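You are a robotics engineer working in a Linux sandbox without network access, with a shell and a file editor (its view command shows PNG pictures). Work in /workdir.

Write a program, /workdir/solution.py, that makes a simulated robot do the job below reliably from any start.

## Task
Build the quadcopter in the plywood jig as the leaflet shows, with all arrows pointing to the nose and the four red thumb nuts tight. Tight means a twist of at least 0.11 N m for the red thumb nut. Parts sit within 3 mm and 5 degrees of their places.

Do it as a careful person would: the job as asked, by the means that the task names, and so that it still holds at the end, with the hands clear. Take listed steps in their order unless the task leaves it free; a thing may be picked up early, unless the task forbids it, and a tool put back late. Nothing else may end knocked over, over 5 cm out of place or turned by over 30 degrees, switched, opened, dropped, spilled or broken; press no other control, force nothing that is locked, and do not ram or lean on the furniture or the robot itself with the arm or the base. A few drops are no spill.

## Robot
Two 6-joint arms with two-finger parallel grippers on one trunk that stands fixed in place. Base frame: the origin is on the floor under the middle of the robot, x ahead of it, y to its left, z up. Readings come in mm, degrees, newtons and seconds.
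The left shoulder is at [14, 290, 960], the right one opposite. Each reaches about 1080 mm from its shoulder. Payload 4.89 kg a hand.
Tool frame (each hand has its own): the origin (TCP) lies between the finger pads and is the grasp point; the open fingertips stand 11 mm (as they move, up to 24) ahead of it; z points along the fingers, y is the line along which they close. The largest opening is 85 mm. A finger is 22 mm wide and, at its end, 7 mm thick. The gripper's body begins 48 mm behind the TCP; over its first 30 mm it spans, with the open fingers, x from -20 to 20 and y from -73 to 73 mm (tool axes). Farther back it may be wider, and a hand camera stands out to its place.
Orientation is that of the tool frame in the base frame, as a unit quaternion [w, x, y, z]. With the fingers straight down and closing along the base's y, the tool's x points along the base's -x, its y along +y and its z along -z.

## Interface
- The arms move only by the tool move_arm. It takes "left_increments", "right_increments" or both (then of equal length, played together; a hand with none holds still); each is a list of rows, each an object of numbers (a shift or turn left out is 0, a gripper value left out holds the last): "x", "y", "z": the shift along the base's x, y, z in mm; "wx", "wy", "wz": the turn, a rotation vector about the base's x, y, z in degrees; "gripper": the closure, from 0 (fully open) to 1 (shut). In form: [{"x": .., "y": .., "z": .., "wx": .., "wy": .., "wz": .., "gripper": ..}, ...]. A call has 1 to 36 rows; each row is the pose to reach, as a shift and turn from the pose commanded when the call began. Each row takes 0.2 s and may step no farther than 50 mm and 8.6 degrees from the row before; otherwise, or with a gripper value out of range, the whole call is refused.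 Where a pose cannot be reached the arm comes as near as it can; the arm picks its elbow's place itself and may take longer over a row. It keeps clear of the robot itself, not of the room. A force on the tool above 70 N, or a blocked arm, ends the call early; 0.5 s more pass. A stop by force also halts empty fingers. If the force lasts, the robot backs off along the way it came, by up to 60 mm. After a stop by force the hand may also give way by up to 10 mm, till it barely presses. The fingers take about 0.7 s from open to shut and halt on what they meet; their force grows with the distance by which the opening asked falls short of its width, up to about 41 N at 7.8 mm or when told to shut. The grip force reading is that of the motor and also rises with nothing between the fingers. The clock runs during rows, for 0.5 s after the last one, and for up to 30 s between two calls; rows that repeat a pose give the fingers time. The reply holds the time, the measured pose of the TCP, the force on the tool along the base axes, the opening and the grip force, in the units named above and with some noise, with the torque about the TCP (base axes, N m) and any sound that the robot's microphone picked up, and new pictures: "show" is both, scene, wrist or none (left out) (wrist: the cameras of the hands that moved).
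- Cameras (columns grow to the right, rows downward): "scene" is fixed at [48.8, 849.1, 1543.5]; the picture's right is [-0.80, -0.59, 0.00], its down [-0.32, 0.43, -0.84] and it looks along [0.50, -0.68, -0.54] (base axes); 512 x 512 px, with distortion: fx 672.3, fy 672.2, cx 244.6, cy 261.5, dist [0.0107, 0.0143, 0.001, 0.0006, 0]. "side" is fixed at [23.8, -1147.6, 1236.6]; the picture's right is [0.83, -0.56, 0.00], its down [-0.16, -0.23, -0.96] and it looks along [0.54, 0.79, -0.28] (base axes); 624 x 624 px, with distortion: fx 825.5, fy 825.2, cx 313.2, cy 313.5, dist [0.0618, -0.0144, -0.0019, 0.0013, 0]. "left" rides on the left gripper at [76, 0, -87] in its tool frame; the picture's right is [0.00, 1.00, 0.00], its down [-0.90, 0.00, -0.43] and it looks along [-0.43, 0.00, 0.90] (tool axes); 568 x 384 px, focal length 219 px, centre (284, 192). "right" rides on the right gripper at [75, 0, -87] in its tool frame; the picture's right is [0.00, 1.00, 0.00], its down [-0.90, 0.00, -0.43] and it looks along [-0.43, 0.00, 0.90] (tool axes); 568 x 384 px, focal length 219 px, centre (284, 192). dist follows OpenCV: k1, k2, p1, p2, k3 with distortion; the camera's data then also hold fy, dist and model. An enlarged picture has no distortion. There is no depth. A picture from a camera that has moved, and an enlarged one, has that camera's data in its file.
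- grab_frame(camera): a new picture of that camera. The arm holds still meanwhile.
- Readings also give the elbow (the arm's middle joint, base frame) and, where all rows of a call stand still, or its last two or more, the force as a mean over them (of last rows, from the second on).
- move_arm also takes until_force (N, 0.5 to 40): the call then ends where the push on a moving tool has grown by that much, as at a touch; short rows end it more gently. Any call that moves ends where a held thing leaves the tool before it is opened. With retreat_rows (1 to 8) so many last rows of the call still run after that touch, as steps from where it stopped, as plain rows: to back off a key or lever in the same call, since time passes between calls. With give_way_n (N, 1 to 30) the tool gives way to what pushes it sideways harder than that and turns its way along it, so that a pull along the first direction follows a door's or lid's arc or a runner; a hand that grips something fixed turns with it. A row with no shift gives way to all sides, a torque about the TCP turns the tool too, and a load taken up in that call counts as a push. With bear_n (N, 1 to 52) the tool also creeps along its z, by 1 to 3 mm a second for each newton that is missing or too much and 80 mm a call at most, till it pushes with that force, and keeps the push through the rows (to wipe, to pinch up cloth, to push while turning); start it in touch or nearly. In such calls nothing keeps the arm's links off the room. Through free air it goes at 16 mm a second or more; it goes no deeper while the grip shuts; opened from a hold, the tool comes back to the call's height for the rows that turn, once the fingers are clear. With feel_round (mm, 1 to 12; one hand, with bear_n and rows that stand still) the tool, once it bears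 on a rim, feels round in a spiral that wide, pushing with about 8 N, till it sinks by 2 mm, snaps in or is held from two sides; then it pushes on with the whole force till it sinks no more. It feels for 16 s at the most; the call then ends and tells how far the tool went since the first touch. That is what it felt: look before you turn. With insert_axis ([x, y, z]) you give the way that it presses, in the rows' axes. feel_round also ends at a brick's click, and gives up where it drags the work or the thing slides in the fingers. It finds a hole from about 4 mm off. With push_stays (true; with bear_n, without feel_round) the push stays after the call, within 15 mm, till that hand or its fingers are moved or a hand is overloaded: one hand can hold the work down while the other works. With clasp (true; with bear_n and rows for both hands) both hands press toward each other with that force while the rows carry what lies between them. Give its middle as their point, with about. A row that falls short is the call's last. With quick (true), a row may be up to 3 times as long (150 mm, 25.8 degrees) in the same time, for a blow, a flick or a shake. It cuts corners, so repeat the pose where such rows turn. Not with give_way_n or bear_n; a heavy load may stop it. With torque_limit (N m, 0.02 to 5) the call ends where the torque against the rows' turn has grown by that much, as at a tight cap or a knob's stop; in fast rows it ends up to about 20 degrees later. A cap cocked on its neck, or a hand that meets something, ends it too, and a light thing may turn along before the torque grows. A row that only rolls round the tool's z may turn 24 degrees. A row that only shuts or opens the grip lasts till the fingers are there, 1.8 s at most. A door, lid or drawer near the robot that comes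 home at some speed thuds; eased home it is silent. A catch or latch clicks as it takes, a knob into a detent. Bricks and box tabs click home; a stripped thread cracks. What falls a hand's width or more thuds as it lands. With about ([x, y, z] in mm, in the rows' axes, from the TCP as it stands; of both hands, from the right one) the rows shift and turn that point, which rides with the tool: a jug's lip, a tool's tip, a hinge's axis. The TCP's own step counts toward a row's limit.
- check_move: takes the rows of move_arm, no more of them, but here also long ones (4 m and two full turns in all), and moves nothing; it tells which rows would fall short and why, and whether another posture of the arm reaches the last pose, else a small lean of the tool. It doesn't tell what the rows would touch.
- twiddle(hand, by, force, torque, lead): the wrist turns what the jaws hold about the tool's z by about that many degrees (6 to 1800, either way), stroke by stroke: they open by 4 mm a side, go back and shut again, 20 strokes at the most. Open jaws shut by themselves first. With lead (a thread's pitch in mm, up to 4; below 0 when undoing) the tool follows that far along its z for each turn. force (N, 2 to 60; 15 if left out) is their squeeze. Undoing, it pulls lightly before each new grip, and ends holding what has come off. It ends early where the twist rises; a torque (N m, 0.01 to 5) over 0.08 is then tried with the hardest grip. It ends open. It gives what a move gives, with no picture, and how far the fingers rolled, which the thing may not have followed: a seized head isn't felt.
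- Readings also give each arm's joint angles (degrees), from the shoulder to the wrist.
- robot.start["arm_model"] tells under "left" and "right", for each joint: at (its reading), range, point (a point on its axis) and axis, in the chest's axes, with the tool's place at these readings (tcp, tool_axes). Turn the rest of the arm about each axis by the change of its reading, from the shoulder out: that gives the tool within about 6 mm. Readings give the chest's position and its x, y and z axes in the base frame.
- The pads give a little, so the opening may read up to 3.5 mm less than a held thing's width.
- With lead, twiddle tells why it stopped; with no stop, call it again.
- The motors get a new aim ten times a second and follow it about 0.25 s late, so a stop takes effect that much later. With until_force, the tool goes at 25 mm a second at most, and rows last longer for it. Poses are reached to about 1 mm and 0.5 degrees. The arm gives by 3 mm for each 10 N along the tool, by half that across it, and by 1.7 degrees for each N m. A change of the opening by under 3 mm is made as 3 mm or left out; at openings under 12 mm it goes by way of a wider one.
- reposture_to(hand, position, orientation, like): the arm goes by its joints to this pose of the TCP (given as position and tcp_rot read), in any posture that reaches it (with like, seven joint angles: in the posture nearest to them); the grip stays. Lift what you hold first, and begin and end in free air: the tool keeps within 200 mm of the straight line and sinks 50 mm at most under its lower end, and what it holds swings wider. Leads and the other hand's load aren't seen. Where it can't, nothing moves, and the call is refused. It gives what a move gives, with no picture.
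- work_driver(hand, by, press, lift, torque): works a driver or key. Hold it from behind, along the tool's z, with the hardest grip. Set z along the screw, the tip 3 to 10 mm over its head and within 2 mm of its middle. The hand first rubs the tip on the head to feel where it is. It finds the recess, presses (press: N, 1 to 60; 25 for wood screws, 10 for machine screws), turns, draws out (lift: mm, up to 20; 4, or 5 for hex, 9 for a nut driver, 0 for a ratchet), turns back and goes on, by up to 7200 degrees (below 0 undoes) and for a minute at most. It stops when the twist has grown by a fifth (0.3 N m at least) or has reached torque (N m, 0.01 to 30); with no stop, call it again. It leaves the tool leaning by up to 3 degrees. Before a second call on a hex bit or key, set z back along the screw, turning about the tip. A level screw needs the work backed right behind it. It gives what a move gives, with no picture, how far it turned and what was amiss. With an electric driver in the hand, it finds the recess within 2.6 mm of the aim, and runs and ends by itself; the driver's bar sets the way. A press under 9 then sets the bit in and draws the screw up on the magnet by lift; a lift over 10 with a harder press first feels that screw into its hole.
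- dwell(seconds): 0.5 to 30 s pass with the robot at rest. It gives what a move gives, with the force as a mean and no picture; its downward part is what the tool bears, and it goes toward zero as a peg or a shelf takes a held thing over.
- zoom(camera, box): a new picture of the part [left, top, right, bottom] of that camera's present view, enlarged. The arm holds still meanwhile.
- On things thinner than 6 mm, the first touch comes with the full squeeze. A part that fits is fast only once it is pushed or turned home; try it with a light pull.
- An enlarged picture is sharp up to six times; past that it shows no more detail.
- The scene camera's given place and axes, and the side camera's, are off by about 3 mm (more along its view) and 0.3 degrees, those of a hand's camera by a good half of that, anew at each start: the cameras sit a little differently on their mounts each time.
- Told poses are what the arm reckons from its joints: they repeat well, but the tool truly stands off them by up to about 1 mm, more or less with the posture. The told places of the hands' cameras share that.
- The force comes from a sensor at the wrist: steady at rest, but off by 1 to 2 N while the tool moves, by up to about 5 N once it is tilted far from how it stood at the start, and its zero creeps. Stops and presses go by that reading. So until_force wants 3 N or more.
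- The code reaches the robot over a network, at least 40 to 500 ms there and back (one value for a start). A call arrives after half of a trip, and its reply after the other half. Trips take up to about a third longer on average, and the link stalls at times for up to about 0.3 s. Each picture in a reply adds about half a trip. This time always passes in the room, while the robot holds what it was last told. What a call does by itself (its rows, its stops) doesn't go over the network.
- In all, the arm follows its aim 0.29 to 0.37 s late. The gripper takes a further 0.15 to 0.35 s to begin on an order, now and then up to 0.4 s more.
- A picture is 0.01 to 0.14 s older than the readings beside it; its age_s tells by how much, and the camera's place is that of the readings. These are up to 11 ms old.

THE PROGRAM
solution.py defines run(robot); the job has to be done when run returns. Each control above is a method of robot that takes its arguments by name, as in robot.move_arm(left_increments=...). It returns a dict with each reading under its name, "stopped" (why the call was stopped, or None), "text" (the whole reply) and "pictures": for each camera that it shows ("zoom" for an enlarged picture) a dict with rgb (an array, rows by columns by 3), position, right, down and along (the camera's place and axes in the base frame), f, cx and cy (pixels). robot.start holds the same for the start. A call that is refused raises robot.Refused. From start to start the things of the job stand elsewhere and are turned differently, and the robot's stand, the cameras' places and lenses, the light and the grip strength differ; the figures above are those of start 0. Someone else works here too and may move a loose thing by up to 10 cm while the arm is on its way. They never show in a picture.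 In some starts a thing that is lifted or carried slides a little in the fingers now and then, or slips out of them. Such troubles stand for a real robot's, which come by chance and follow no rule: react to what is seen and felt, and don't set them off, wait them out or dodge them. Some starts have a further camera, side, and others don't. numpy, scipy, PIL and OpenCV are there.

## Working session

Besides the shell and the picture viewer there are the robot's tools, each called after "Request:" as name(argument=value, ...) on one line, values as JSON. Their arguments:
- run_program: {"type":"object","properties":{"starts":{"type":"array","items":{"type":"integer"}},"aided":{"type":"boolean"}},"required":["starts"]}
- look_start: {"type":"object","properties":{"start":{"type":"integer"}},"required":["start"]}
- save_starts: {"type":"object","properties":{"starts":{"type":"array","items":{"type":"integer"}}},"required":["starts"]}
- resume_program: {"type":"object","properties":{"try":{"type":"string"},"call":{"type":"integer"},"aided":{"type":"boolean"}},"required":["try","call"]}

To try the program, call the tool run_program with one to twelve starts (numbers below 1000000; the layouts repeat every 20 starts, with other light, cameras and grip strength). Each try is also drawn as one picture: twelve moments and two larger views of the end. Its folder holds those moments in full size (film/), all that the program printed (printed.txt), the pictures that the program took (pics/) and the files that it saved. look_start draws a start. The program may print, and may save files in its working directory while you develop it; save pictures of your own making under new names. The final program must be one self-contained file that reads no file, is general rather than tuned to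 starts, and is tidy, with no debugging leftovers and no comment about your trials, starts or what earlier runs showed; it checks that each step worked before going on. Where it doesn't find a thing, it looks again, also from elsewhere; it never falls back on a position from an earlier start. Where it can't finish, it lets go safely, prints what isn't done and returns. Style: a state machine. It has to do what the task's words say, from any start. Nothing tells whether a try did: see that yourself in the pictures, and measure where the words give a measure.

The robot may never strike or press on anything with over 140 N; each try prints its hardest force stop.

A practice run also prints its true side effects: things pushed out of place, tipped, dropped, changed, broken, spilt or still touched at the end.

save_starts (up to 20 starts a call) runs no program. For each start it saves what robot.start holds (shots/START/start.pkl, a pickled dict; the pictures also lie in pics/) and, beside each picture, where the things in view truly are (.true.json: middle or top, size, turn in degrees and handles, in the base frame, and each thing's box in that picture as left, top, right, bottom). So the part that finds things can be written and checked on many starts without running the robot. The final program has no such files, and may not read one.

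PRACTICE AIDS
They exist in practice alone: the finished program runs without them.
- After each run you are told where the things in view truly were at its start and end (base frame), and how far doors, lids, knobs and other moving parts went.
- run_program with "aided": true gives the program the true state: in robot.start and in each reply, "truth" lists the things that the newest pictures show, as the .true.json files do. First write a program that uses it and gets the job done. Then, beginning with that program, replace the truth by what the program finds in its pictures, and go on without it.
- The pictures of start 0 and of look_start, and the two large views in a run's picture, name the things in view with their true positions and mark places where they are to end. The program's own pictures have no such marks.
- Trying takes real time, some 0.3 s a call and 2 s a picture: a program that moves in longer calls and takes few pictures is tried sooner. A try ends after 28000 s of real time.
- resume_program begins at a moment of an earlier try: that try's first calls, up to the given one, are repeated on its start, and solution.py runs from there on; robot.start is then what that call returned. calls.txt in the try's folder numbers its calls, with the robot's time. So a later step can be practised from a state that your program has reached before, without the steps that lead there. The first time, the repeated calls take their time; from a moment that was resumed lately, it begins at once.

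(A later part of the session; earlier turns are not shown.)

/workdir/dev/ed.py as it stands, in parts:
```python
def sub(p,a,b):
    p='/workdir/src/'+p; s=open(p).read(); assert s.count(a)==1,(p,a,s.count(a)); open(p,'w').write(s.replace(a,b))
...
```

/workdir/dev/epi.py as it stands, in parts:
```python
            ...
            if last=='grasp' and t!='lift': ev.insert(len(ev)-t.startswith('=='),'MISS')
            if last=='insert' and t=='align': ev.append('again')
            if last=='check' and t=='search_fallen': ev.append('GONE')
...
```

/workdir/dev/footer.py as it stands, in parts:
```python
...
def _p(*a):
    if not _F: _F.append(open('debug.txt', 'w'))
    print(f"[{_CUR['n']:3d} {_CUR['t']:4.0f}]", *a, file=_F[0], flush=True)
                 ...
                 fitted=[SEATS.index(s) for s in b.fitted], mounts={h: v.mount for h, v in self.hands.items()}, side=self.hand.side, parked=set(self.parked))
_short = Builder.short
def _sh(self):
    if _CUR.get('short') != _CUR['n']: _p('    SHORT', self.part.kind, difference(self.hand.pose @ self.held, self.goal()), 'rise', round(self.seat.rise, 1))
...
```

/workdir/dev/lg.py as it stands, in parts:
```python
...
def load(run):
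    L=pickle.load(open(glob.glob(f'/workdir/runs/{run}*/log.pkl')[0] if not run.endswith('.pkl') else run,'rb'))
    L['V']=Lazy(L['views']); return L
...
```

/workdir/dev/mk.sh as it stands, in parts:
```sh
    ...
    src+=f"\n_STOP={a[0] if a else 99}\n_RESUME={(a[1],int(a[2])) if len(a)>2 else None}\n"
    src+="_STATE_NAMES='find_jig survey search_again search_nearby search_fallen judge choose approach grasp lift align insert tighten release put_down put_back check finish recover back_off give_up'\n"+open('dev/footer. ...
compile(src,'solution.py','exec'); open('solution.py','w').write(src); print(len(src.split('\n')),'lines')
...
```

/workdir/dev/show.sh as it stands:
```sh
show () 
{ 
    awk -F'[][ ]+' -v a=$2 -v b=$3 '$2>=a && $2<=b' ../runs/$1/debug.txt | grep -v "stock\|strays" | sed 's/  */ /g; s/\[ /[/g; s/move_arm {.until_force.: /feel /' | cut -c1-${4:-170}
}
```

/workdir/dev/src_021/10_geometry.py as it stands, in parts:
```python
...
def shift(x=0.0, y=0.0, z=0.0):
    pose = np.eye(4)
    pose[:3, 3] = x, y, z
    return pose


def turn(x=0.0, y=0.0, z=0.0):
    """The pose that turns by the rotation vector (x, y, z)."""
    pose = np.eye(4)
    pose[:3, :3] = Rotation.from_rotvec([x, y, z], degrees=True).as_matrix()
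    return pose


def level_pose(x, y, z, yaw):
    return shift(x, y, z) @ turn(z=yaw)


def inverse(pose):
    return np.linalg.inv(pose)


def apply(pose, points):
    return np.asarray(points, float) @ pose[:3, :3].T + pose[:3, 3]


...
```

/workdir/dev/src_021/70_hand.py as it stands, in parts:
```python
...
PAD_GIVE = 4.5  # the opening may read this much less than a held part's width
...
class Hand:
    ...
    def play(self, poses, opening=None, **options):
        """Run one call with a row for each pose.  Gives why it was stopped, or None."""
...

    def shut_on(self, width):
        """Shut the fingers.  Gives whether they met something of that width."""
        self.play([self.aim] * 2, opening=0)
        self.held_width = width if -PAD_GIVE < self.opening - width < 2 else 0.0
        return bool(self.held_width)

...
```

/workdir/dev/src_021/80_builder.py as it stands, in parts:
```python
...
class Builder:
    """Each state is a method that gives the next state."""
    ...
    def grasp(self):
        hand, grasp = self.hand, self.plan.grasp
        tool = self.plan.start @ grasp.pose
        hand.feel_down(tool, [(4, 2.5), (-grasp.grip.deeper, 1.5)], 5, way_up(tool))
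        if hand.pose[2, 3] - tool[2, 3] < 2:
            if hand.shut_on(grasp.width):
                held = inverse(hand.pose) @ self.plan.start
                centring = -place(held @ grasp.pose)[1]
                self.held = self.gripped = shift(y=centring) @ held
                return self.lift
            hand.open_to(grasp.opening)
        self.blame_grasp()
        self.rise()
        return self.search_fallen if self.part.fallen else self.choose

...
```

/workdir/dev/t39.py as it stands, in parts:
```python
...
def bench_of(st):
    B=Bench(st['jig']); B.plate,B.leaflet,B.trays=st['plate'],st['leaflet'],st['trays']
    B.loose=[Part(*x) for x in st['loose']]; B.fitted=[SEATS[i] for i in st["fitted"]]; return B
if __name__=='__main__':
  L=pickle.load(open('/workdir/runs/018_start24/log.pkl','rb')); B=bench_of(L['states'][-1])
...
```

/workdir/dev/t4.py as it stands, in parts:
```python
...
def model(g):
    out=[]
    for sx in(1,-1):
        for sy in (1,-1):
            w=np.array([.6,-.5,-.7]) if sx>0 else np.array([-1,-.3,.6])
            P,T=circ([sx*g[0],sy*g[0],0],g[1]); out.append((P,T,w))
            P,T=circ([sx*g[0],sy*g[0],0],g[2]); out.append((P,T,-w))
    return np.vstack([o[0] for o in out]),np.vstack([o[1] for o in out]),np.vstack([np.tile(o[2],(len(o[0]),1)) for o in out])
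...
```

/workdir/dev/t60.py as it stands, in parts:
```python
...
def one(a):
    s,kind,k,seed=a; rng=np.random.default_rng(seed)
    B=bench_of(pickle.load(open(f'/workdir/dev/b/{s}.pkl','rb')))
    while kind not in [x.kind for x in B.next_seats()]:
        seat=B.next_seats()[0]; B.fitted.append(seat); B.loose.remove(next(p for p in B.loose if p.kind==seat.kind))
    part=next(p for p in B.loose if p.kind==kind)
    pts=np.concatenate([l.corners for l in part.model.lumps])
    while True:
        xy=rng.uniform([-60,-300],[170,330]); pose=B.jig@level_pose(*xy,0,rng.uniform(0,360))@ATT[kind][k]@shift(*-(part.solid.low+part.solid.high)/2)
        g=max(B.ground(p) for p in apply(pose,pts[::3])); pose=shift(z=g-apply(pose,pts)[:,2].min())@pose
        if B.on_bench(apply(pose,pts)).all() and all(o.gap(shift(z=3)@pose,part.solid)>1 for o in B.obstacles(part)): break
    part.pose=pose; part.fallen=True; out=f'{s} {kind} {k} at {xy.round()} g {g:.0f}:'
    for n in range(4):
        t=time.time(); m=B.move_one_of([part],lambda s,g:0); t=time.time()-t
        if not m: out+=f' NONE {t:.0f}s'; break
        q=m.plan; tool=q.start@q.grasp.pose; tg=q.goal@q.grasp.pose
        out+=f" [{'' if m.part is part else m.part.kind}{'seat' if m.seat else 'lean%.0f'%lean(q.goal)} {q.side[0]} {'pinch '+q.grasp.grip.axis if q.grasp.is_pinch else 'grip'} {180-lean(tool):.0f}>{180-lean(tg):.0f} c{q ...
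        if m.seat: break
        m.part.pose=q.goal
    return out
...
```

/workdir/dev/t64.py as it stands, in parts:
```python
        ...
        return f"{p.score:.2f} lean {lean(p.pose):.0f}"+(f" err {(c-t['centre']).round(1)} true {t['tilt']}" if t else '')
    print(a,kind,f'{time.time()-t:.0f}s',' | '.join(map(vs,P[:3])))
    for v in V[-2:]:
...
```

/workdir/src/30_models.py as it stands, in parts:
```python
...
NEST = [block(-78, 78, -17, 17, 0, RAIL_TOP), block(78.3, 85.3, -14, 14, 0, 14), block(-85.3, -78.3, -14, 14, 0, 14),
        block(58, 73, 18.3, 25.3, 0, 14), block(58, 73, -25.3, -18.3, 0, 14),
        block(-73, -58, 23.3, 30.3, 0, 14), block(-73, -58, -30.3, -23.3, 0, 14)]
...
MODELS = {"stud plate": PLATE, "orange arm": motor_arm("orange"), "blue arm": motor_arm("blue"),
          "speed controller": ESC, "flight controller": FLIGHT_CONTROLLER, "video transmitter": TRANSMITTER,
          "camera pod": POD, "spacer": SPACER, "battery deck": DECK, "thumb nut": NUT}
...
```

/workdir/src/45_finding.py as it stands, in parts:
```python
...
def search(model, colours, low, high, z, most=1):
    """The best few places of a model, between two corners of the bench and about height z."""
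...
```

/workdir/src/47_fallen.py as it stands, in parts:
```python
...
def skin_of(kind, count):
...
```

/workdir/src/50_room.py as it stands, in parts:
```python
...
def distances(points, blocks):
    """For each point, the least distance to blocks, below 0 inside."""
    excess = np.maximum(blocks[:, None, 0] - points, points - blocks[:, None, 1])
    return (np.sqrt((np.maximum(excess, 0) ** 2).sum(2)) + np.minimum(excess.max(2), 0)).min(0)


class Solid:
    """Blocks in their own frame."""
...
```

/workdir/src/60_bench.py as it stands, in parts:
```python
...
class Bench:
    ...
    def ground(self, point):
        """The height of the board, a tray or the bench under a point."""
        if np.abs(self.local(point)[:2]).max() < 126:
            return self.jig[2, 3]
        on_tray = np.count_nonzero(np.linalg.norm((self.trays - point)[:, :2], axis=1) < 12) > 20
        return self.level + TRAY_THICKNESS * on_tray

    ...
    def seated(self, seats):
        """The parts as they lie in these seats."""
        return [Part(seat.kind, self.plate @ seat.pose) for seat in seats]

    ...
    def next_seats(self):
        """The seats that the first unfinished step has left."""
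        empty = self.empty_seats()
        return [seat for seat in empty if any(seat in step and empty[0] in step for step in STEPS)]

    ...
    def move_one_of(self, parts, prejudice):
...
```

```bash
cd /workdir/dev; . show.sh; show 021_start24 241 262 | head -40
```

```text
[241 426] fit#38 measure_work v[123] sup 0.92 n 157 d [-0.27 -0.03 -0.12 0. 0. 0.06] at [785.8 -19.36 760.11] 
[241 426] fit#39 check v[123] sup 0.76 n 195 d [0.17 -0.03 1.74 -0.47 0.36 -0.09] at [785.97 -19.38 764.35] 
[241 426] judge
[241 426] == blue arm to [0. 0. 2.5] left tilt -10 open 28.2 cost 3.9 score 0.85 [-62. -268. 19.]
[243 433] fit#40 refine v[124] sup 0.81 n 0 d [-0.12 -0.27 1.02 -0.21 0.02 -0. ] at [857.31 338.44 757.73] 
[245 435] fit#41 approach v[124, 125] sup 0.80 n 409 d [-0.04 -0.29 -1.22 -0.2 0.23 0.01] at [857.28 338.15 756.51] 
[245 435] fit#42 approach v[125] sup 0.72 n 219 d [-0. -0.01 0.03 0.02 0. 0.03] at [857.27 338.13 756.54] 
[245 435] grasp
[246 439] feel 5} pos [848.7, 259.5, 778.7] F [-0.2, 1.0, 0.5] T [-0.12, -0.01, 0.0] w 27.5 | 16
[247 441] width 13.6
[247 441] lift
[249 442] fit#43 measure_held v[126] sup 0.92 n 143 d [0.19 0.18 0.04 -0. -0. -0.08] at [857.39 338.26 787.15] 
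[249 442] align
[251 450] fit#44 measure_held v[127] sup 0.85 n 144 d [0.03 0.27 -0.06 -0.03 -0.04 -0.1 ] at [785.71 -19.21 836.69] 
[252 450] fit#45 measure_work v[128] sup 0.76 n 444 d [0.72 -0.14 0.51 -0. 0. 0.09] at [786.52 -19.5 760.62] 
[254 452] fit#46 measure_work v[128, 129] sup 0.73 n 853 d [0. 0.02 0.03 0. 0. -0. ] at [786.52 -19.47 760.65] 
[255 452] fit#47 measure_held v[130] sup 0.78 n 144 d [0.06 0.25 -0.07 -0.03 -0.04 -0.11] at [786.67 -19.68 815.65] 
[255 452] insert
[256 461] feel 5} pos [841.5, -76.1, 785.4] F [0.1, 0.3, 0.2] T [0.01, 0.05, -0.02] w 13.6 | stopped in row 36 36
[256 461] SHORT blue arm [0.2 -0.25 0.01 -0.1 -0.16 0.12] rise 46.5
[256 461] release
[258 465] check
[259 465] fit#48 measure_work v[131] sup 0.79 n 391 d [-0.08 -0.46 -0.77 0. 0. 0.09] at [786.44 -19.93 759.89] 
[259 465] fit#49 check v[131] sup 0.73 n 200 d [-0.03 0.13 1.74 0.01 0.52 -0.03] at [786.41 -19.8 764.13] 
[259 465] judge
[259 465] search_again
```

```bash
cd /workdir/dev; sed -i "s/if last=='insert' and t=='align': ev.append('again')/if last=='insert' and t=='align': ev.append('REALIGN')/" epi.py; cat > st.py <<'P'
import sys,re,glob,numpy as np,collections
np.set_printoptions(precision=2,suppress=True,linewidth=200)
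D=collections.defaultdict(lambda:collections.defaultdict(list))
for d in sorted(sum((glob.glob(f'/workdir/runs/{a}*') for a in sys.argv[1:]),[])):
    for l in open(d+'/debug.txt'):
        if 'SKIPPING' in l: break
        if '] ==' in l: kind=l.split('== ')[1].split(' to')[0].replace('orange ','').replace('blue ','')
        m=re.search(r'fit#\d+ (\w+) v\[(.*?)\] sup (\S+) n \d+ d \[(.*?)\]',l)
        if m and m[1]!='find_jig':
            v=np.array(m[4].split(),float); D[kind][m[1]+str(m[2].count(',')+1)].append(float(m[3]))
            if m[1]=='check': D[kind]['dz'].append(v[2])
        if 'SHORT' in l: D[kind]['short'].append(float(l.split('[')[2].split(']')[0].split()[2]))
for k,x in D.items():
    print(k,len(x['dz']))
    print('   '+' | '.join(f"{n} {np.percentile(v,[0,10,50] if n not in('dz','short') else [0,50,90,100])}" for n,v in x.items() if v).replace('  ',' '))
P
python st.py 021; grep -h twiddle ../runs/021_start{22,24,25,30}/debug.txt | sed 's/  */ /g; s/pos.*|//' | cut -c1-230 | head -24
```

```text
stud plate 8
   refine1 [0.78 0.82 0.89] | approach2 [0.81 0.81 0.93] | approach1 [0.81 0.88 0.92] | measure_held1 [0.88 0.9 0.93] | measure_work1 [0.82 0.88 0.91] | measure_work2 [0.9 0.91 0.94] | short [-0.25 -0.06 0.02 0.03] | check1 [0.78 0.81 0.88] | dz [-0.18 0.15 0.82 0.94]
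arm 37
   refine1 [0.  0.42 0.81] | approach2 [0.46 0.68 0.86] | approach1 [0.41 0.72 0.88] | measure_held1 [0.64 0.72 0.82] | measure_work1 [0.08 0.55 0.79] | check1 [0.04 0.52 0.74] | dz [-0.39 1.7 13.64 16.04] | measure_work2 [0.03 0.38 0.73] | short [-0.61 13.81 16.32 32.22]
speed controller 4
   refine1 [0.57 0.64 0.88] | approach2 [0.96 0.96 0.97] | approach1 [0.98 0.98 0.98] | measure_held1 [0.94 0.94 0.98] | measure_work1 [0.57 0.6 0.7 ] | measure_work2 [0.58 0.61 0.69] | short [-0.41 0.02 0.25 0.28] | check1 [0.94 0.94 0.94] | dz [-0.12 0.16 0.34 0.36]
flight controller 3
   refine1 [0.96 0.97 0.99] | approach2 [0.95 0.96 0.97] | approach1 [0.89 0.92 0.98] | measure_held1 [0.88 0.92 0.97] | measure_work1 [0.69 0.71 0.76] | measure_work2 [0.71 0.71 0.73] | short [0.03 0.6 0.7 0.72] | check1 [0.9 0.91 0.93] | dz [0.88 0.96 1.06 1.09]
camera pod 3
   refine1 [0.87 0.87 0.98] | approach2 [0.91 0.93 0.99] | approach1 [1. 1. 1.] | measure_held1 [0.93 0.97 1. ] | measure_work1 [0.73 0.78 0.84] | measure_work2 [0.67 0.7 0.83] | short [-0.03 0.07 0.2  0.23] | check1 [1. 1. 1.] | dz [-0.01 0.24 0.84 0.99]
video transmitter 4
   refine1 [0.74 0.78 0.9 ] | approach2 [0.76 0.76 0.92] | approach1 [0.78 0.84 0.93] | measure_held1 [0.83 0.87 0.95] | measure_work1 [0.71 0.72 0.76] | measure_work2 [0.76 0.76 0.77] | short [0.18 0.32 0.68 0.77] | check1 [0.22 0.39 0.79] | dz [0.11 0.33 0.54 0.57]
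spacer 12
   refine1 [0.82 0.85 0.92] | approach2 [0.89 0.91 0.95] | approach1 [0.93 0.96 1. ] | measure_held1 [0.67 0.85 0.94] | measure_work1 [0.67 0.7 0.78] | measure_work2 [0.64 0.67 0.73] | short [-1.42 -0.52 0.01 0.16] | check1 [0.85 0.89 0.95] | dz [-1.11 0.02 0.54 0.81]
battery deck 3
   refine1 [0.88 0.88 0.89] | approach2 [0.88 0.89 0.92] | approach1 [0.93 0.93 0.94] | measure_held1 [0.85 0.87 0.91] | measure_work1 [0.66 0.72 0.82] | measure_work2 [0.79 0.81 0.87] | short [0.03 0.74 1.15 1.25] | check1 [0.75 0.76 0.82] | dz [-0.29 0.36 0.68 0.76]
thumb nut 11
   refine1 [0.  0.54 0.95] | approach2 [0.86 0.87 0.91] | approach1 [0.86 0.88 0.89] | measure_held1 [0.87 0.94 1. ] | measure_work1 [0.6 0.66 0.78] | measure_work2 [0.6 0.64 0.74] | short [4.08 4.25 4.67 4.81] | check1 [0.77 0.8 0.83] | dz [0.05 0.32 0.63 0.9 ]
[419 904] twiddle {'hand': 'right', 'by': 1800, 'force': 20, 'torque': 0.125, 'lead': 0.7}  0
[423 986] twiddle {'hand': 'right', 'by': 1800, 'force': 20, 'torque': 0.125, 'lead': 0.7}  the twist at the wrist rose to the torque asked for 0
[424 1000] twiddle {'hand': 'right', 'by': 120, 'force': 20, 'torque': 0.2, 'lead': 0.7}  the twist at the wrist rose to the torque asked for 0
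[461 1123] twiddle {'hand': 'left', 'by': 1800, 'force': 20, 'torque': 0.125, 'lead': 0.7}  0
[464 1194] twiddle {'hand': 'left', 'by': 1800, 'force': 20, 'torque': 0.125, 'lead': 0.7}  0
[467 1218] twiddle {'hand': 'left', 'by': 1800, 'force': 20, 'torque': 0.125, 'lead': 0.7}  the twist at the wrist rose to the torque asked for 0
[468 1231] twiddle {'hand': 'left', 'by': 120, 'force': 20, 'torque': 0.2, 'lead': 0.7}  the twist at the wrist rose to the torque asked for 0
[487 1324] twiddle {'hand': 'left', 'by': 1800, 'force': 20, 'torque': 0.125, 'lead': 0.7}  0
[490 1395] twiddle {'hand': 'left', 'by': 1800, 'force': 20, 'torque': 0.125, 'lead': 0.7}  0
[493 1418] twiddle {'hand': 'left', 'by': 1800, 'force': 20, 'torque': 0.125, 'lead': 0.7}  the twist at the wrist rose to the torque asked for 0
[494 1430] twiddle {'hand': 'left', 'by': 120, 'force': 20, 'torque': 0.2, 'lead': 0.7}  the twist at the wrist rose to the torque asked for 0
[513 1521] twiddle {'hand': 'left', 'by': 1800, 'force': 20, 'torque': 0.125, 'lead': 0.7}  0
[517 1593] twiddle {'hand': 'left', 'by': 1800, 'force': 20, 'torque': 0.125, 'lead': 0.7}  0
[520 1616] twiddle {'hand': 'left', 'by': 1800, 'force': 20, 'torque': 0.125, 'lead': 0.7}  the twist at the wrist rose to the torque asked for 0
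[521 1630] twiddle {'hand': 'left', 'by': 120, 'force': 20, 'torque': 0.2, 'lead': 0.7}  the twist at the wrist rose to the torque asked for 0
[623 1224] twiddle {'hand': 'right', 'by': 1800, 'force': 20, 'torque': 0.125, 'lead': 0.7}  0
[627 1306] twiddle {'hand': 'right', 'by': 1800, 'force': 20, 'torque': 0.125, 'lead': 0.7}  the twist at the wrist rose to the torque asked for 0
[628 1325] twiddle {'hand': 'right', 'by': 120, 'force': 20, 'torque': 0.2, 'lead': 0.7}  0
[665 1448] twiddle {'hand': 'right', 'by': 1800, 'force': 20, 'torque': 0.125, 'lead': 0.7}  0
[669 1530] twiddle {'hand': 'right', 'by': 1800, 'force': 20, 'torque': 0.125, 'lead': 0.7}  the twist at the wrist rose to the torque asked for 0
[670 1548] twiddle {'hand': 'right', 'by': 120, 'force': 20, 'torque': 0.2, 'lead': 0.7}  0
[689 1641] twiddle {'hand': 'right', 'by': 1800, 'force': 20, 'torque': 0.125, 'lead': 0.7}  0
[693 1724] twiddle {'hand': 'right', 'by': 1800, 'force': 20, 'torque': 0.125, 'lead': 0.7}  the twist at the wrist rose to the torque asked for 0
[694 1742] twiddle {'hand': 'right', 'by': 120, 'force': 20, 'torque': 0.2, 'lead': 0.7}  0
```

```bash
cd /workdir/dev; python - <<'P'
from ed import *
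sub('70_hand.py','''    def shut_on(self, width):
        """Shut the fingers.  Gives whether they met something of that width."""
        self.play([self.aim] * 2, opening=0)
        self.held_width = width if -PAD_GIVE < self.opening - width < 2 else 0.0
        return bool(self.held_width)''','''    def shut_on(self, width, excess):
        """Shut the fingers.  Gives whether they met something of that width, or up to `excess` wider."""
        self.play([self.aim] * 2, opening=0)
        self.held_width = width if -PAD_GIVE < self.opening - width < excess else 0.0
        return bool(self.held_width)''')
sub('80_builder.py','hand.shut_on(grasp.width)','hand.shut_on(grasp.width, 6 if grasp.is_pinch else 2)')
s=open('footer.py').read()
s=s.replace("_short = Builder.short\n","""_shut = Hand.shut_on
def _so(self, *a):
    r = _shut(self, *a); _p('    shut', self.opening, 'for', a[0]); return r
Hand.shut_on = _so
_short = Builder.short
""",1); open('footer.py','w').write(s)
P
cat > t71.py <<'P'
# offline: share of fallen parts on the board (or anywhere) that can be taken at all
from t39 import *
from multiprocessing import Pool
cv2.setNumThreads(1)
def one(a):
    s,kind,att,seed=a; rng=np.random.default_rng(seed)
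    B=bench_of(pickle.load(open(f'/workdir/dev/b/{s}.pkl','rb')))
    while kind not in [x.kind for x in B.next_seats()]:
        seat=B.next_seats()[0]; B.fitted.append(seat); B.loose.remove(next(p for p in B.loose if p.kind==seat.kind))
    part=next(p for p in B.loose if p.kind==kind)
    pts=np.concatenate([l.corners for l in part.model.lumps]); others=[(o.pose,o.solid) for o in B.seated(B.fitted)+B.loose if o is not part]+[(B.jig,Solid(NEST))]
    while True:
        xy=rng.uniform([-40,-135],[135,135]); pose=B.jig@level_pose(*xy,0,rng.uniform(0,360))@turn(x=att)@shift(*-(part.solid.low+part.solid.high)/2)
        g=max(B.ground(p) for p in apply(pose,pts[::3])); pose=shift(z=g-apply(pose,pts)[:,2].min())@pose
        P=apply(pose,skin_of(kind,400).points+skin_of(kind,400).heart)
        if all(distances(apply(inverse(p),P),so.blocks).min()>0 for p,so in others): break
    part.pose=pose; part.fallen=True
    m=B.move_one_of([part],lambda s,g:0)
    return xy,(0 if not m or m.part is not part else 1 if not m.seat else 2)
if __name__=='__main__':
    for a in sys.argv[2:]:
        kind,att=a.split(':'); kind=next(k for k in MODELS if kind in k); t=time.time()
        R=Pool(2).map(one,[((3,12,5,10)[i%4],kind,float(att),i) for i in range(int(sys.argv[1]))])
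        print(kind,att,'none/relay/seat',np.bincount([r[1] for r in R],minlength=3),f'{time.time()-t:.0f}s',' '.join(str(r[0].round().astype(int).tolist()).replace(' ','') for r in R if not r[1]),flush=True)
P
export OMP_NUM_THREADS=1 OPENBLAS_NUM_THREADS=1; timeout 570 python t71.py 24 nut:0 nut:90 nut:180 spacer:0 spacer:90 flight:180 flight:0 pod:90
```

```text
thumb nut 0 none/relay/seat [ 0  3 21] 22s 
thumb nut 90 none/relay/seat [ 0 24  0] 75s 
thumb nut 180 none/relay/seat [ 4 20  0] 112s [69,107] [86,-42] [30,59] [81,38]
spacer 0 none/relay/seat [ 0  0 24] 22s 
spacer 90 none/relay/seat [ 3 21  0] 54s [86,-42] [30,59] [81,38]
flight controller 180 none/relay/seat [13 11  0] 42s [71,-62] [6,-54] [-25,-71] [125,3] [-1,-54] [112,-58] [61,68] [-35,-95] [131,76] [-13,52] [30,59] [24,-81] [-5,-76]
flight controller 0 none/relay/seat [ 3  1 20] 8s [6,-54] [-1,-54] [30,59]
camera pod 90 none/relay/seat [ 1 23  0] 23s [69,107]
```

```bash
cd /workdir; ls; ls dev src; wc -l src/*.py; cat dev/mk.sh
```

```text
dev
pics
runs
shots
solution.py
src
start0
truth_list.py
v
dev:
b
cal1.npy
cal2.pkl
cal8.pkl
colours.pkl
core.py
dbg.sh
det.pkl
e1.py
e2.py
e3.py
e4.py
ed.py
epi.py
exp_collect.py
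exp_drop.py
exp_recover.py
exp_torque.py
footer.py
geo.py
gripX.pkl
jigs.pkl
lg.py
mk.sh
mont.py
mounts.pkl
mv.py
pieces.py
plan.py
poses.pkl
reg.py
round.pkl
show.sh
src_019
src_020
src_021
st.py
sum.sh
t1.py
t10.py
t11.py
t12.py
t13.py
t14.py
t15.py
t16.py
t17.py
t18.py
t19.py
t2.py
t20.py
t21.py
t22.py
t23.py
t24.py
t25.py
t26.py
t27.py
t28.py
t29.py
t3.py
t30.py
t31.py
t32.py
t33.py
t34.py
t35.py
t36.py
t37.py
t38.py
t39.py
t4.py
t40.py
t41.py
t42.py
t43.py
t44.py
t45.py
t46.py
t47.py
t48.py
t49.py
t5.py
t50.py
t51.py
t52.py
t53.py
t54.py
t55.py
t56.py
t57.py
t58.py
t59.py
t6.py
t60.py
t61.py
t62.py
t63.py
t64.py
t65.py
t66.py
t67.py
t68.py
t69.py
t7.py
t70.py
t71.py
t8.py
t9.py
tune.py
xlib.py

src:
10_geometry.py
20_shapes.py
30_models.py
40_vision.py
45_finding.py
47_fallen.py
50_room.py
55_planning.py
60_bench.py
70_hand.py
80_builder.py
    85 src/10_geometry.py
   132 src/20_shapes.py
   233 src/30_models.py
   138 src/40_vision.py
   188 src/45_finding.py
   162 src/47_fallen.py
   132 src/50_room.py
   145 src/55_planning.py
   287 src/60_bench.py
   142 src/70_hand.py
   468 src/80_builder.py
  2112 total
#!/bin/bash
# usage: mk.sh [stop] [resume-log resume-call]   |   mk.sh final
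cd /workdir
python - "$@" <<'P'
import sys,glob
src="\n\n\n".join(open(f).read().strip("\n") for f in sorted(glob.glob('src/*.py')))+"\n"
a=sys.argv[1:]
if a[:1]!=['final']:
    src+=f"\n_STOP={a[0] if a else 99}\n_RESUME={(a[1],int(a[2])) if len(a)>2 else None}\n"
    src+="_STATE_NAMES='find_jig survey search_again search_nearby search_fallen judge choose approach grasp lift align insert tighten release put_down put_back check finish recover back_off give_up'\n"+open('dev/footer.py').read()+''.join(open(f'dev/exp_{e}.py').read() for e in __import__('os').environ.get('EXP','').split())
compile(src,'solution.py','exec'); open('solution.py','w').write(src); print(len(src.split('\n')),'lines')
P
```

```bash
cd /workdir; cat src/80_builder.py
```

```text
# ---------------------------------------------------------------- the state machine

PARKED = {"left": shift(400, 470, 1080) @ FINGERS_DOWN, "right": shift(380, -440, 1080) @ FINGERS_DOWN}
# Where to look for the jig, in the base frame.
JIG_STATIONS = [("left", 780, 100), ("left", 640, 300), ("right", 780, -200), ("left", 600, 0), ("right", 600, -300)]
# Where to look for parts, in the jig's frame: at first, and for what did not show from there.
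SURVEY_STATIONS = [("left", 85, -220), ("left", -60, -220), ("left", -60, 0), ("left", 85, 0),
                   ("right", 85, 280), ("right", -60, 280), ("right", -230, 300)]
OTHER_STATIONS = [("right", 10, 370), ("right", 140, 360), ("right", -150, 370), ("right", -150, 180), ("right", 10, 160),
                  ("right", 140, 140), ("left", 140, -90), ("left", 10, -110), ("left", -130, -100), ("left", -130, -310),
                  ("left", 10, -330), ("left", 140, -310)]

WELL_SEEN = 0.62
SEAT_TOLERANCE = 2.2
NUT_PERCH = 4.5  # how far above its seat a nut meets the thread
THREAD_PITCH, TIGHT_TORQUE, FINAL_TORQUE = 0.7, 0.125, 0.2


def overlooks(target, yaw, height, least_slant=0):
    """Tool poses whose camera sees a target from a height, ever less steeply."""
    return [level_pose(*target, yaw) @ turn(y=-slant) @ shift(-45, 0, height / np.cos(np.radians(slant)))
            @ FINGERS_DOWN @ shift(*-place(CAMERA)) for slant in range(least_slant, 50, 5)]


def overlook(side, *view):
    """The steepest of these poses that the arm's reach allows."""
    tools = overlooks(*view)
    return next((tool for tool in tools if strain(side, tool) < 2), tools[-1])


def way_up(tool):
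    """The steepest direction that is square to the line on which the fingers close."""
    return unit(UP - tool[2, 1] * tool[:3, 1])


class Builder:
    """Each state is a method that gives the next state."""

    def __init__(self, robot):
        self.robot = robot
        self.hands = {side: Hand(robot, side) for side in SIDES}
        self.hand, self.parked = self.hands["left"], set()
        self.bench = self.part = self.seat = self.plan = None
        self.held = None  # the held part's pose in the tool frame, as last measured
        self.gripped = None  # the same when it was taken, or after it last slid
        self.tries = Counter()  # since the last part was fitted
        self.trouble = None

    def run(self):
        state = self.find_jig
        while state:
            try:
                state = state()
            except Dropped:
                state = self.recover
            except (Halted, self.robot.Refused):
                state = self.report if self.exhausted("halt", 10) else self.back_off

    def exhausted(self, what, most):
        """Count a try.  Gives whether it is one too many."""
        self.tries[what] += 1
        return self.tries[what] > most

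    # ------------------------------------------------------------ getting about

    def use(self, side):
        """Work with this hand from now on, with the other one out of the way."""
        for other in SIDES:
            if other != side:
                self.park(other)
        self.parked.discard(side)
        self.hand = self.hands[side]

    def park(self, side):
        if side not in self.parked:
            self.hand = self.hands[side]
            self.travel(PARKED[side])
            self.parked.add(side)

    def raised(self, tool):
        """The tool pose, raised as far as needed to pass over everything on the bench."""
        points = hand_solid(0, WIDE_OPEN).corners
        if self.held is not None:
            points = np.r_[points, apply(self.held, self.part.solid.corners)]
        board = self.bench.jig[2, 3] if self.bench else BOARD_LEVEL
        return shift(z=max(0, board + CARRY_HEIGHT - apply(tool, points)[:, 2].min())) @ tool

    def forward(self, tool):
        """The tool pose, drawn as far from the leaflet as needed to turn freely."""
        if not self.bench:
            return tool
        return shift(*max(0, -30 - self.bench.local(place(tool))[0]) * self.bench.jig[:3, 0]) @ tool

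    def travel(self, goal, opening=None):
        """Go up, across and down to a tool pose."""
        hand, pace = self.hand, 40 if self.held is None else 22
        start, end = self.raised(hand.aim), self.raised(goal)
        far = norm(difference(end, start)[:2]) > 120 or norm(difference(end, start)[3:]) > 20
        route = [start, self.forward(start), self.forward(end), end] if far else [start, end]
        across = [self.raised(pose) for a, b in zip(route, route[1:]) if norm(difference(a, b)) > 1
                  for pose in line(hand.side, a, b, 0.8 * pace)]
        if norm(difference(start, hand.aim)) > 3 and opening is not None:
            hand.move(start)
        hand.move(start, *across, goal, pace=pace, opening=opening)

    def rise(self):
        self.hand.move(self.raised(shift(z=10) @ self.hand.aim), pace=12)

    def back_off(self):
        """A move was cut short.  Try it once more, and then another way."""
        self.rise()
        if self.trouble or self.tries["halt"] > 6:
            return self.give_up("the arm is blocked")
        if self.held is not None:
            return self.put_back if self.tries["halt"] % 2 == 0 else self.align if self.seat else self.put_down
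        if self.plan:
            self.blame_grasp()
        return self.choose if self.bench else self.find_jig

    # ------------------------------------------------------------ finding the work

    def find_jig(self):
        for side, x, y in JIG_STATIONS:
            self.use(side)
            self.travel(overlook(side, (x, y, BOARD_LEVEL), 0, 350, 15), WIDE_OPEN)
            self.hand.calibrate()
            views = [self.hand.view(box) for box in SURVEY_BOXES]
            for match in search(JIG, list(map(Colours, views)), (x - 170, y - 300), (x + 200, y + 300), BOARD_LEVEL, 2):
                fit = fit_edges(JIG.edges, match.pose, views, (8, 8, 8, 0.05, 0.05, 4), (8, 5, 3, 2, 1, 0.6))
                if match.score > 0.55 and fit.support > 0.4 and fit.count > 100:
                    self.bench = Bench(fit.pose)
                    return self.survey
        return self.give_up("the jig was not found")

    def scan(self, side, x, y, height=320):
        """Views of the bench around a place in the jig's frame."""
        jig = self.bench.jig
        self.use(side)
        self.travel(overlook(side, apply(jig, [x, y, -BOARD_THICKNESS]), heading(jig) + 180, height), WIDE_OPEN)
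        self.hand.calibrate()
        return [self.hand.view(box) for box in SURVEY_BOXES]

    def survey(self):
        bench = self.bench
        scans = [self.scan(*station) for station in SURVEY_STATIONS]
        bench.measure_surroundings([view for views in scans for view in views])
        bench.take_stock([part for views in scans for part in bench.sight(MODELS, views)], [])
        return self.choose

    def look_for(self, kind, stations, height):
        """Take stock from one station after another.  Gives whether all parts of this kind are known well."""
        bench = self.bench
        for station in stations:
            views = self.scan(*station, height)
            bench.take_stock(bench.sight({seat.kind for seat in bench.empty_seats()}, views), views)
            if not bench.missing()[kind] and all(part.score > WELL_SEEN for part in bench.loose if part.kind == kind):
                return True
        return False

    def station_over(self, part):
        x, y, _ = np.clip(self.bench.local(part.middle), [-230, -330, 0], [140, 370, 0])
        return self.hand.side, x, y

    def search_nearby(self):
        """The part is not where it was thought to be: it may have been moved."""
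        if self.part.fallen or self.exhausted("nearby", 1):
            return self.search_fallen
        self.bench.loose.remove(self.part)
        return self.choose if self.look_for(self.part.kind, [self.station_over(self.part)], 320) else self.search_fallen

    def search_again(self):
        """No part of the present step is known, or none can be taken."""
        kind = self.bench.next_seats()[0].kind
        if self.exhausted("search", 4):
            return self.give_up(f"the {kind} was not found" if self.bench.missing()[kind] else f"the {kind} cannot be taken")
        for part in self.bench.loose:
            part.score = min(part.score, 0.5) if part.kind == kind else part.score
        if self.tries["search"] == 3:
            self.part, self.seat = Part(kind, self.bench.jig), None
            return self.search_fallen
        stations, height = (OTHER_STATIONS, 250) if self.tries["search"] == 2 else (SURVEY_STATIONS, 320)
        self.look_for(kind, sorted(stations, key=lambda station: station[0] != self.hand.side), height)
        return self.choose

    def search_fallen(self):
        """Look for the part in any attitude: where it was last, and then farther and farther off."""
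        bench, lost, here = self.bench, self.part, self.station_over(self.part)
        bench.loose = [part for part in bench.loose if part.kind != lost.kind or part.score > WELL_SEEN and not part.clashes(lost)]
        for station in sorted([here, *SURVEY_STATIONS, *OTHER_STATIONS], key=lambda station: norm(np.subtract(station[1:], here[1:]))):
            if not bench.missing()[lost.kind]:
                break
            strays = bench.strays(lost.kind, self.scan(*station), apply(bench.jig, [*station[1:], 0]), 200, 6)
            strays.sort(key=lambda stray: norm(stray.middle - lost.middle) / 500 - stray.score)
            for part in filter(None, (bench.identify(stray, self.views_around(stray)) for stray in strays[:2])):
                self.part, part.fallen, part.tight = part, True, lost.tight
                bench.loose.append(part)
                return self.judge if self.seat else self.choose
        return self.choose

    def views_around(self, part):
        """Close views of a part from up to three sides."""
        yaw, height = heading(self.bench.jig) + 180, 230 if part.kind in LONG_PARTS else 170
        obstacles, routes = self.bench.obstacles(), {side: [] for side in SIDES}
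        for side, aside in itertools.product(SIDES, ((0, 0.65, 0), (-0.4, 0, 0), (0, -0.65, 0))):
            tools = map(self.raised, overlooks(part.middle + height * apply(turn(z=yaw), aside), yaw, height))
            routes[side] += itertools.islice(
                (tool for tool in tools if strain(side, tool) < 3 and not crowding(tool, hand_solid(0, WIDE_OPEN), obstacles)), 1)
        self.use(max(SIDES, key=lambda side: (len(routes[side]), side == self.hand.side)))
        views = []
        for tool in routes[self.hand.side]:
            self.travel(tool, WIDE_OPEN)
            views.append(self.hand.look(part.corners, margin=40))
        return views

    # ------------------------------------------------------------ picking up

    def prejudice(self, side, grasp):
        """A cost for changing hands, and for a grasp that has failed."""
        return 1.0 * (side != self.hand.side) + 3 * self.tries[grasp.grip] + 2 * self.tries[side, grasp.tilt, grasp.opening]

    def blame_grasp(self):
        grasp = self.plan.grasp
        self.tries.update([grasp.grip, (self.plan.side, grasp.tilt, grasp.opening)])

    def choose(self):
        seats = self.bench.next_seats()
        if not seats:
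            return self.finish
        if self.exhausted("choice", 16):
            return self.give_up(f"the {seats[0].kind} could not be fitted")
        move = self.bench.next_move(self.prejudice)
        if not move:
            return self.search_again
        self.part, self.seat, self.plan = move
        return self.approach

    def look_from_above(self):
        """A view of the part from a pose over the grasp that shows as much of it as may be."""
        hand, part, grasp = self.hand, self.part, self.plan.grasp
        obstacles, solid = self.bench.obstacles(), hand_solid(grasp.opening, grasp.opening)
        above = self.raised(self.plan.start @ grasp.pose)
        aside = [shift(*up * UP - way * unit(above[:3, 0] * [1, 1, 0])) @ above for up in (0, 60) for way in (60, 30, 0)]
        aside = [pose for pose in aside if strain(hand.side, pose) < 6 and not crowding(pose, solid, obstacles)]
        points = apply(part.pose, part.model.edges.points)
        self.travel(max(aside + [above], key=lambda pose: min(share_in_view(pose, points), 0.8)), grasp.opening)
        return hand.look(part.corners, margin=25)

    def approach(self):
        """Look at the part from above, then from just over the grasp."""
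        self.use(self.plan.side)
        hand, part, grasp, first = self.hand, self.part, self.plan.grasp, self.look_from_above()
        planned, variant = part.pose, inverse(part.pose) @ self.plan.start
        if part.toppled:
            score = attitude_score(part.kind, self.bench.evidence(part.kind, [first], part), planned)
        else:
            score, part.pose = refine(part.kind, planned, [Colours(first)])
        if score < (0.3 if part.fallen else 0.45):
            self.blame_grasp()
            return self.search_nearby
        if norm(difference(part.pose, planned)) > 7:
            return self.choose
        tool = part.pose @ variant @ grasp.pose
        hover = shift(*22 * way_up(tool)) @ tool
        hand.move(self.raised(hover), hover)
        if not part.toppled:
            second = hand.look(part.corners)
            spread = (2, 2, 3, 2, 2, 3) if part.kind in LONG_PARTS else (2, 2, 2, 0.1, 0.1, 3)
            fit = fit_edges(part.model.edges, part.pose, [first, second], spread, (2, 1.5, 1, 0.6, 0.4))
            if fit_edges(part.model.edges, fit.pose, [second], (0.3,) * 6, (0.6, 0.4)).support < 0.4:
                self.blame_grasp()
                return self.search_fallen if self.exhausted("doubt", 1) else self.choose
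            part.pose = fit.pose
        self.plan = self.plan._replace(start=part.pose @ variant)
        return self.grasp

    def grasp(self):
        hand, grasp = self.hand, self.plan.grasp
        tool = self.plan.start @ grasp.pose
        hand.feel_down(tool, [(4, 2.5), (-grasp.grip.deeper, 1.5)], 5, way_up(tool))
        if hand.pose[2, 3] - tool[2, 3] < 2:
            if hand.shut_on(grasp.width, 6 if grasp.is_pinch else 2):
                held = inverse(hand.pose) @ self.plan.start
                centring = -place(held @ grasp.pose)[1]
                self.held = self.gripped = shift(y=centring) @ held
                return self.lift
            hand.open_to(grasp.opening)
        self.blame_grasp()
        self.rise()
        return self.search_fallen if self.part.fallen else self.choose

    def measure_held(self):
        """Measure how the part lies in the hand.  Gives whether it is there.  A pinched one is only felt."""
        hand, model = self.hand, self.part.model
        if self.plan.grasp.is_pinch:
            return True
        points = apply(hand.pose @ self.held, model.edges.points)
        shown = ~hidden(place(hand.pose @ CAMERA), points, [(hand.pose, gripper_blocks(hand.held_width))])
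        fit, has_moved = track_held(model, hand.look(points[shown] if shown.any() else points, margin=9), self.gripped)
        if fit.support < 0.35:
            return False
        self.held = fit.pose
        if has_moved:
            self.gripped = fit.pose
        return True

    def lift(self):
        self.hand.move(shift(z=30) @ self.hand.aim, pace=8)
        if not self.measure_held():
            return self.put_back
        return self.align if self.seat else self.put_down

    def recover(self):
        """The part has slipped out: it may have gone down its guides, or it lies below the hand."""
        self.part.pose = self.hand.pose @ self.held
        self.held, self.hand.held_width = None, 0.0
        if self.trouble:
            return self.finish
        over_seat = self.seat and norm(difference(self.part.pose, self.goal())[:2]) < 5
        return self.release if over_seat else self.search_fallen

    # ------------------------------------------------------------ putting down

    def holding_at(self, pose, height=0.0):
        """The tool pose that holds the part at a height over a pose."""
        return shift(z=height) @ pose @ inverse(self.held)

    def put_back(self):
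        """Return the part to where it was taken, to take it anew."""
        self.blame_grasp()
        self.plan = self.plan._replace(goal=self.plan.start)
        self.seat = None
        return self.put_down

    def put_down(self):
        goal = self.plan.goal
        self.travel(self.holding_at(goal, 15))
        self.measure_held()
        self.hand.feel_down(self.holding_at(goal), [(4, 3), (-5, 1)], force=4)
        self.part.pose = goal
        return self.release

    def release(self):
        self.held = None
        self.hand.open_to(min(self.plan.grasp.opening, self.plan.grasp.width + 9))
        self.rise()
        if self.trouble:
            return self.finish
        return self.check if self.seat else self.search_fallen if self.plan.grasp.is_pinch else self.choose

    # ------------------------------------------------------------ fitting

    def goal(self):
        """The seat's pose as last measured, in the variant that was planned."""
        return min(variants(self.seat.kind, self.bench.plate @ self.seat.pose),
                   key=lambda pose: norm(difference(pose, self.plan.goal)))

    def short(self):
        """How far the held part is above its seat."""
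        return (self.hand.pose @ self.held)[2, 3] - self.goal()[2, 3]

    def look_at_work(self):
        """A view of the assembly or the empty jig, with what the held part hides of it."""
        points = apply(self.bench.plate, spots((-80, 80), (60,), 0) if self.bench.fitted else spots((-125, 125), (125,), -8))
        view = self.hand.look(points[apply(inverse(self.hand.pose), points)[:, 0] > -150])
        return view, [(view.tool @ self.held, self.part.model.blocks)]

    def align(self):
        """Measure the work from two heights over the seat, and the part in the hand."""
        rise = self.seat.rise
        self.travel(self.raised(self.holding_at(self.goal(), rise + 25)))
        self.measure_held()
        sights = [self.look_at_work()]
        self.bench.measure_work(sights)
        self.hand.move(self.holding_at(self.goal(), rise + 7), pace=12)
        self.bench.measure_work(sights + [self.look_at_work()])
        return self.insert if self.measure_held() else self.put_back

    def lower(self, pose, force):
        """Lower the held part to a pose until a touch.  Gives whether it has come home."""
        self.hand.feel_down(self.holding_at(pose), [(self.seat.rise - 3, 1), (4, 3), (-6, 1)], force)
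        return self.short() < (NUT_PERCH + 1.7 if self.seat.kind == "thumb nut" else SEAT_TOLERANCE)

    def insert(self):
        """Lower the part onto its guides: gently, then firmly, and in a later try feeling round for them."""
        hand, rise = self.hand, self.seat.rise
        home = self.lower(self.goal(), 5) or self.lower(self.goal(), 8)
        if not home and self.measure_held() and self.tries["insert"] and self.short() > rise / 2:
            hand.feel_round()
            felt = difference(hand.pose @ self.held, self.goal())
            home = norm(felt[:2]) < 3 and self.lower(shift(*felt[:2]) @ self.goal(), 8)
        if self.seat.kind == "thumb nut" and home:
            return self.tighten
        if home or self.short() < rise / 2 and self.seat.kind != "thumb nut":
            return self.release
        hand.move(self.holding_at(self.goal(), rise + 7), pace=5)
        if self.exhausted("insert", 2):
            del self.tries["insert"]
            return self.put_back
        return self.align

    def tighten(self):
        """Run the nut down its stud, from a grip square to the stud, until the wrist feels the torque."""
        hand, grasp = self.hand, self.plan.grasp
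        square = self.held is not None and norm(difference(self.held, inverse(grasp.pose))) < 2
        height = np.clip(self.part.pose[2, 3] - self.goal()[2, 3] if self.held is None else self.short(), 3, 6)
        self.held = None
        for call in range(5):
            if call or not square:
                hand.open_to(grasp.width + 9)
                hand.move(shift(z=max(height, 1)) @ self.goal() @ grasp.pose, pace=5)
            reply = hand.twiddle(by=1800, force=20, torque=TIGHT_TORQUE, lead=THREAD_PITCH)
            height -= THREAD_PITCH * float(reply["fingers rolled"]) / 360
            if "torque asked" in (reply["stopped"] or ""):
                hand.twiddle(by=120, force=20, torque=FINAL_TORQUE, lead=THREAD_PITCH)
                self.part.tight = True
                break
        return self.release

    def check(self):
        """Look for the part on its guides."""
        bench, part, goal = self.bench, self.part, self.goal()
        view = self.hand.look(apply(goal, part.solid.corners), margin=30)
        bench.measure_work([(view, [(goal, part.model.blocks)])])
        fit = measure_on_guides(part.model, view, self.goal(), self.seat.rise, [other.body for other in bench.seated(bench.fitted)])
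        part.pose = fit.pose
        return self.judge if fit.support > 0.35 else self.search_fallen

    def judge(self):
        """Count the part as fitted if it lies in its seat, and a nut if it is tight there."""
        bench, part, goal = self.bench, self.part, self.goal()
        offset = (part.corners - apply(goal, part.solid.corners)).mean(0)
        angle = min(norm(difference(pose, goal)[3:]) for pose in variants(part.kind, part.pose))
        if norm(offset[:2]) > 3 or angle > 12:
            part.tight = False
        elif part.kind == "thumb nut" and offset[2] < self.seat.rise and (offset[2] > 2.8 or not part.tight):
            if self.exhausted("tighten", 3):
                return self.give_up("a thumb nut does not go tight")
            self.use(self.plan.side)
            self.travel(self.raised(goal @ self.plan.grasp.pose))
            return self.tighten
        elif offset[2] <= 2.8:
            bench.loose.remove(part)
            bench.fitted.append(self.seat)
            self.tries.clear()
        return self.choose

    # ------------------------------------------------------------ ending

    def give_up(self, trouble):
        self.trouble = self.trouble or trouble
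        return self.finish if self.held is None else self.put_back

    def finish(self):
        for side in (self.hand.side, *SIDES):
            self.park(side)
        return self.report

    def report(self):
        left = Counter(seat.kind for seat in (self.bench.empty_seats() if self.bench else SEATS))
        if left:
            print(f"Stopped because {self.trouble or 'the arm is blocked'}.  Not fitted:",
                  ", ".join(f"{count} x {kind}" for kind, count in left.items()))
        else:
            print("The quadcopter is built and its four thumb nuts are tight.")


def run(robot):
    Builder(robot).run()
```

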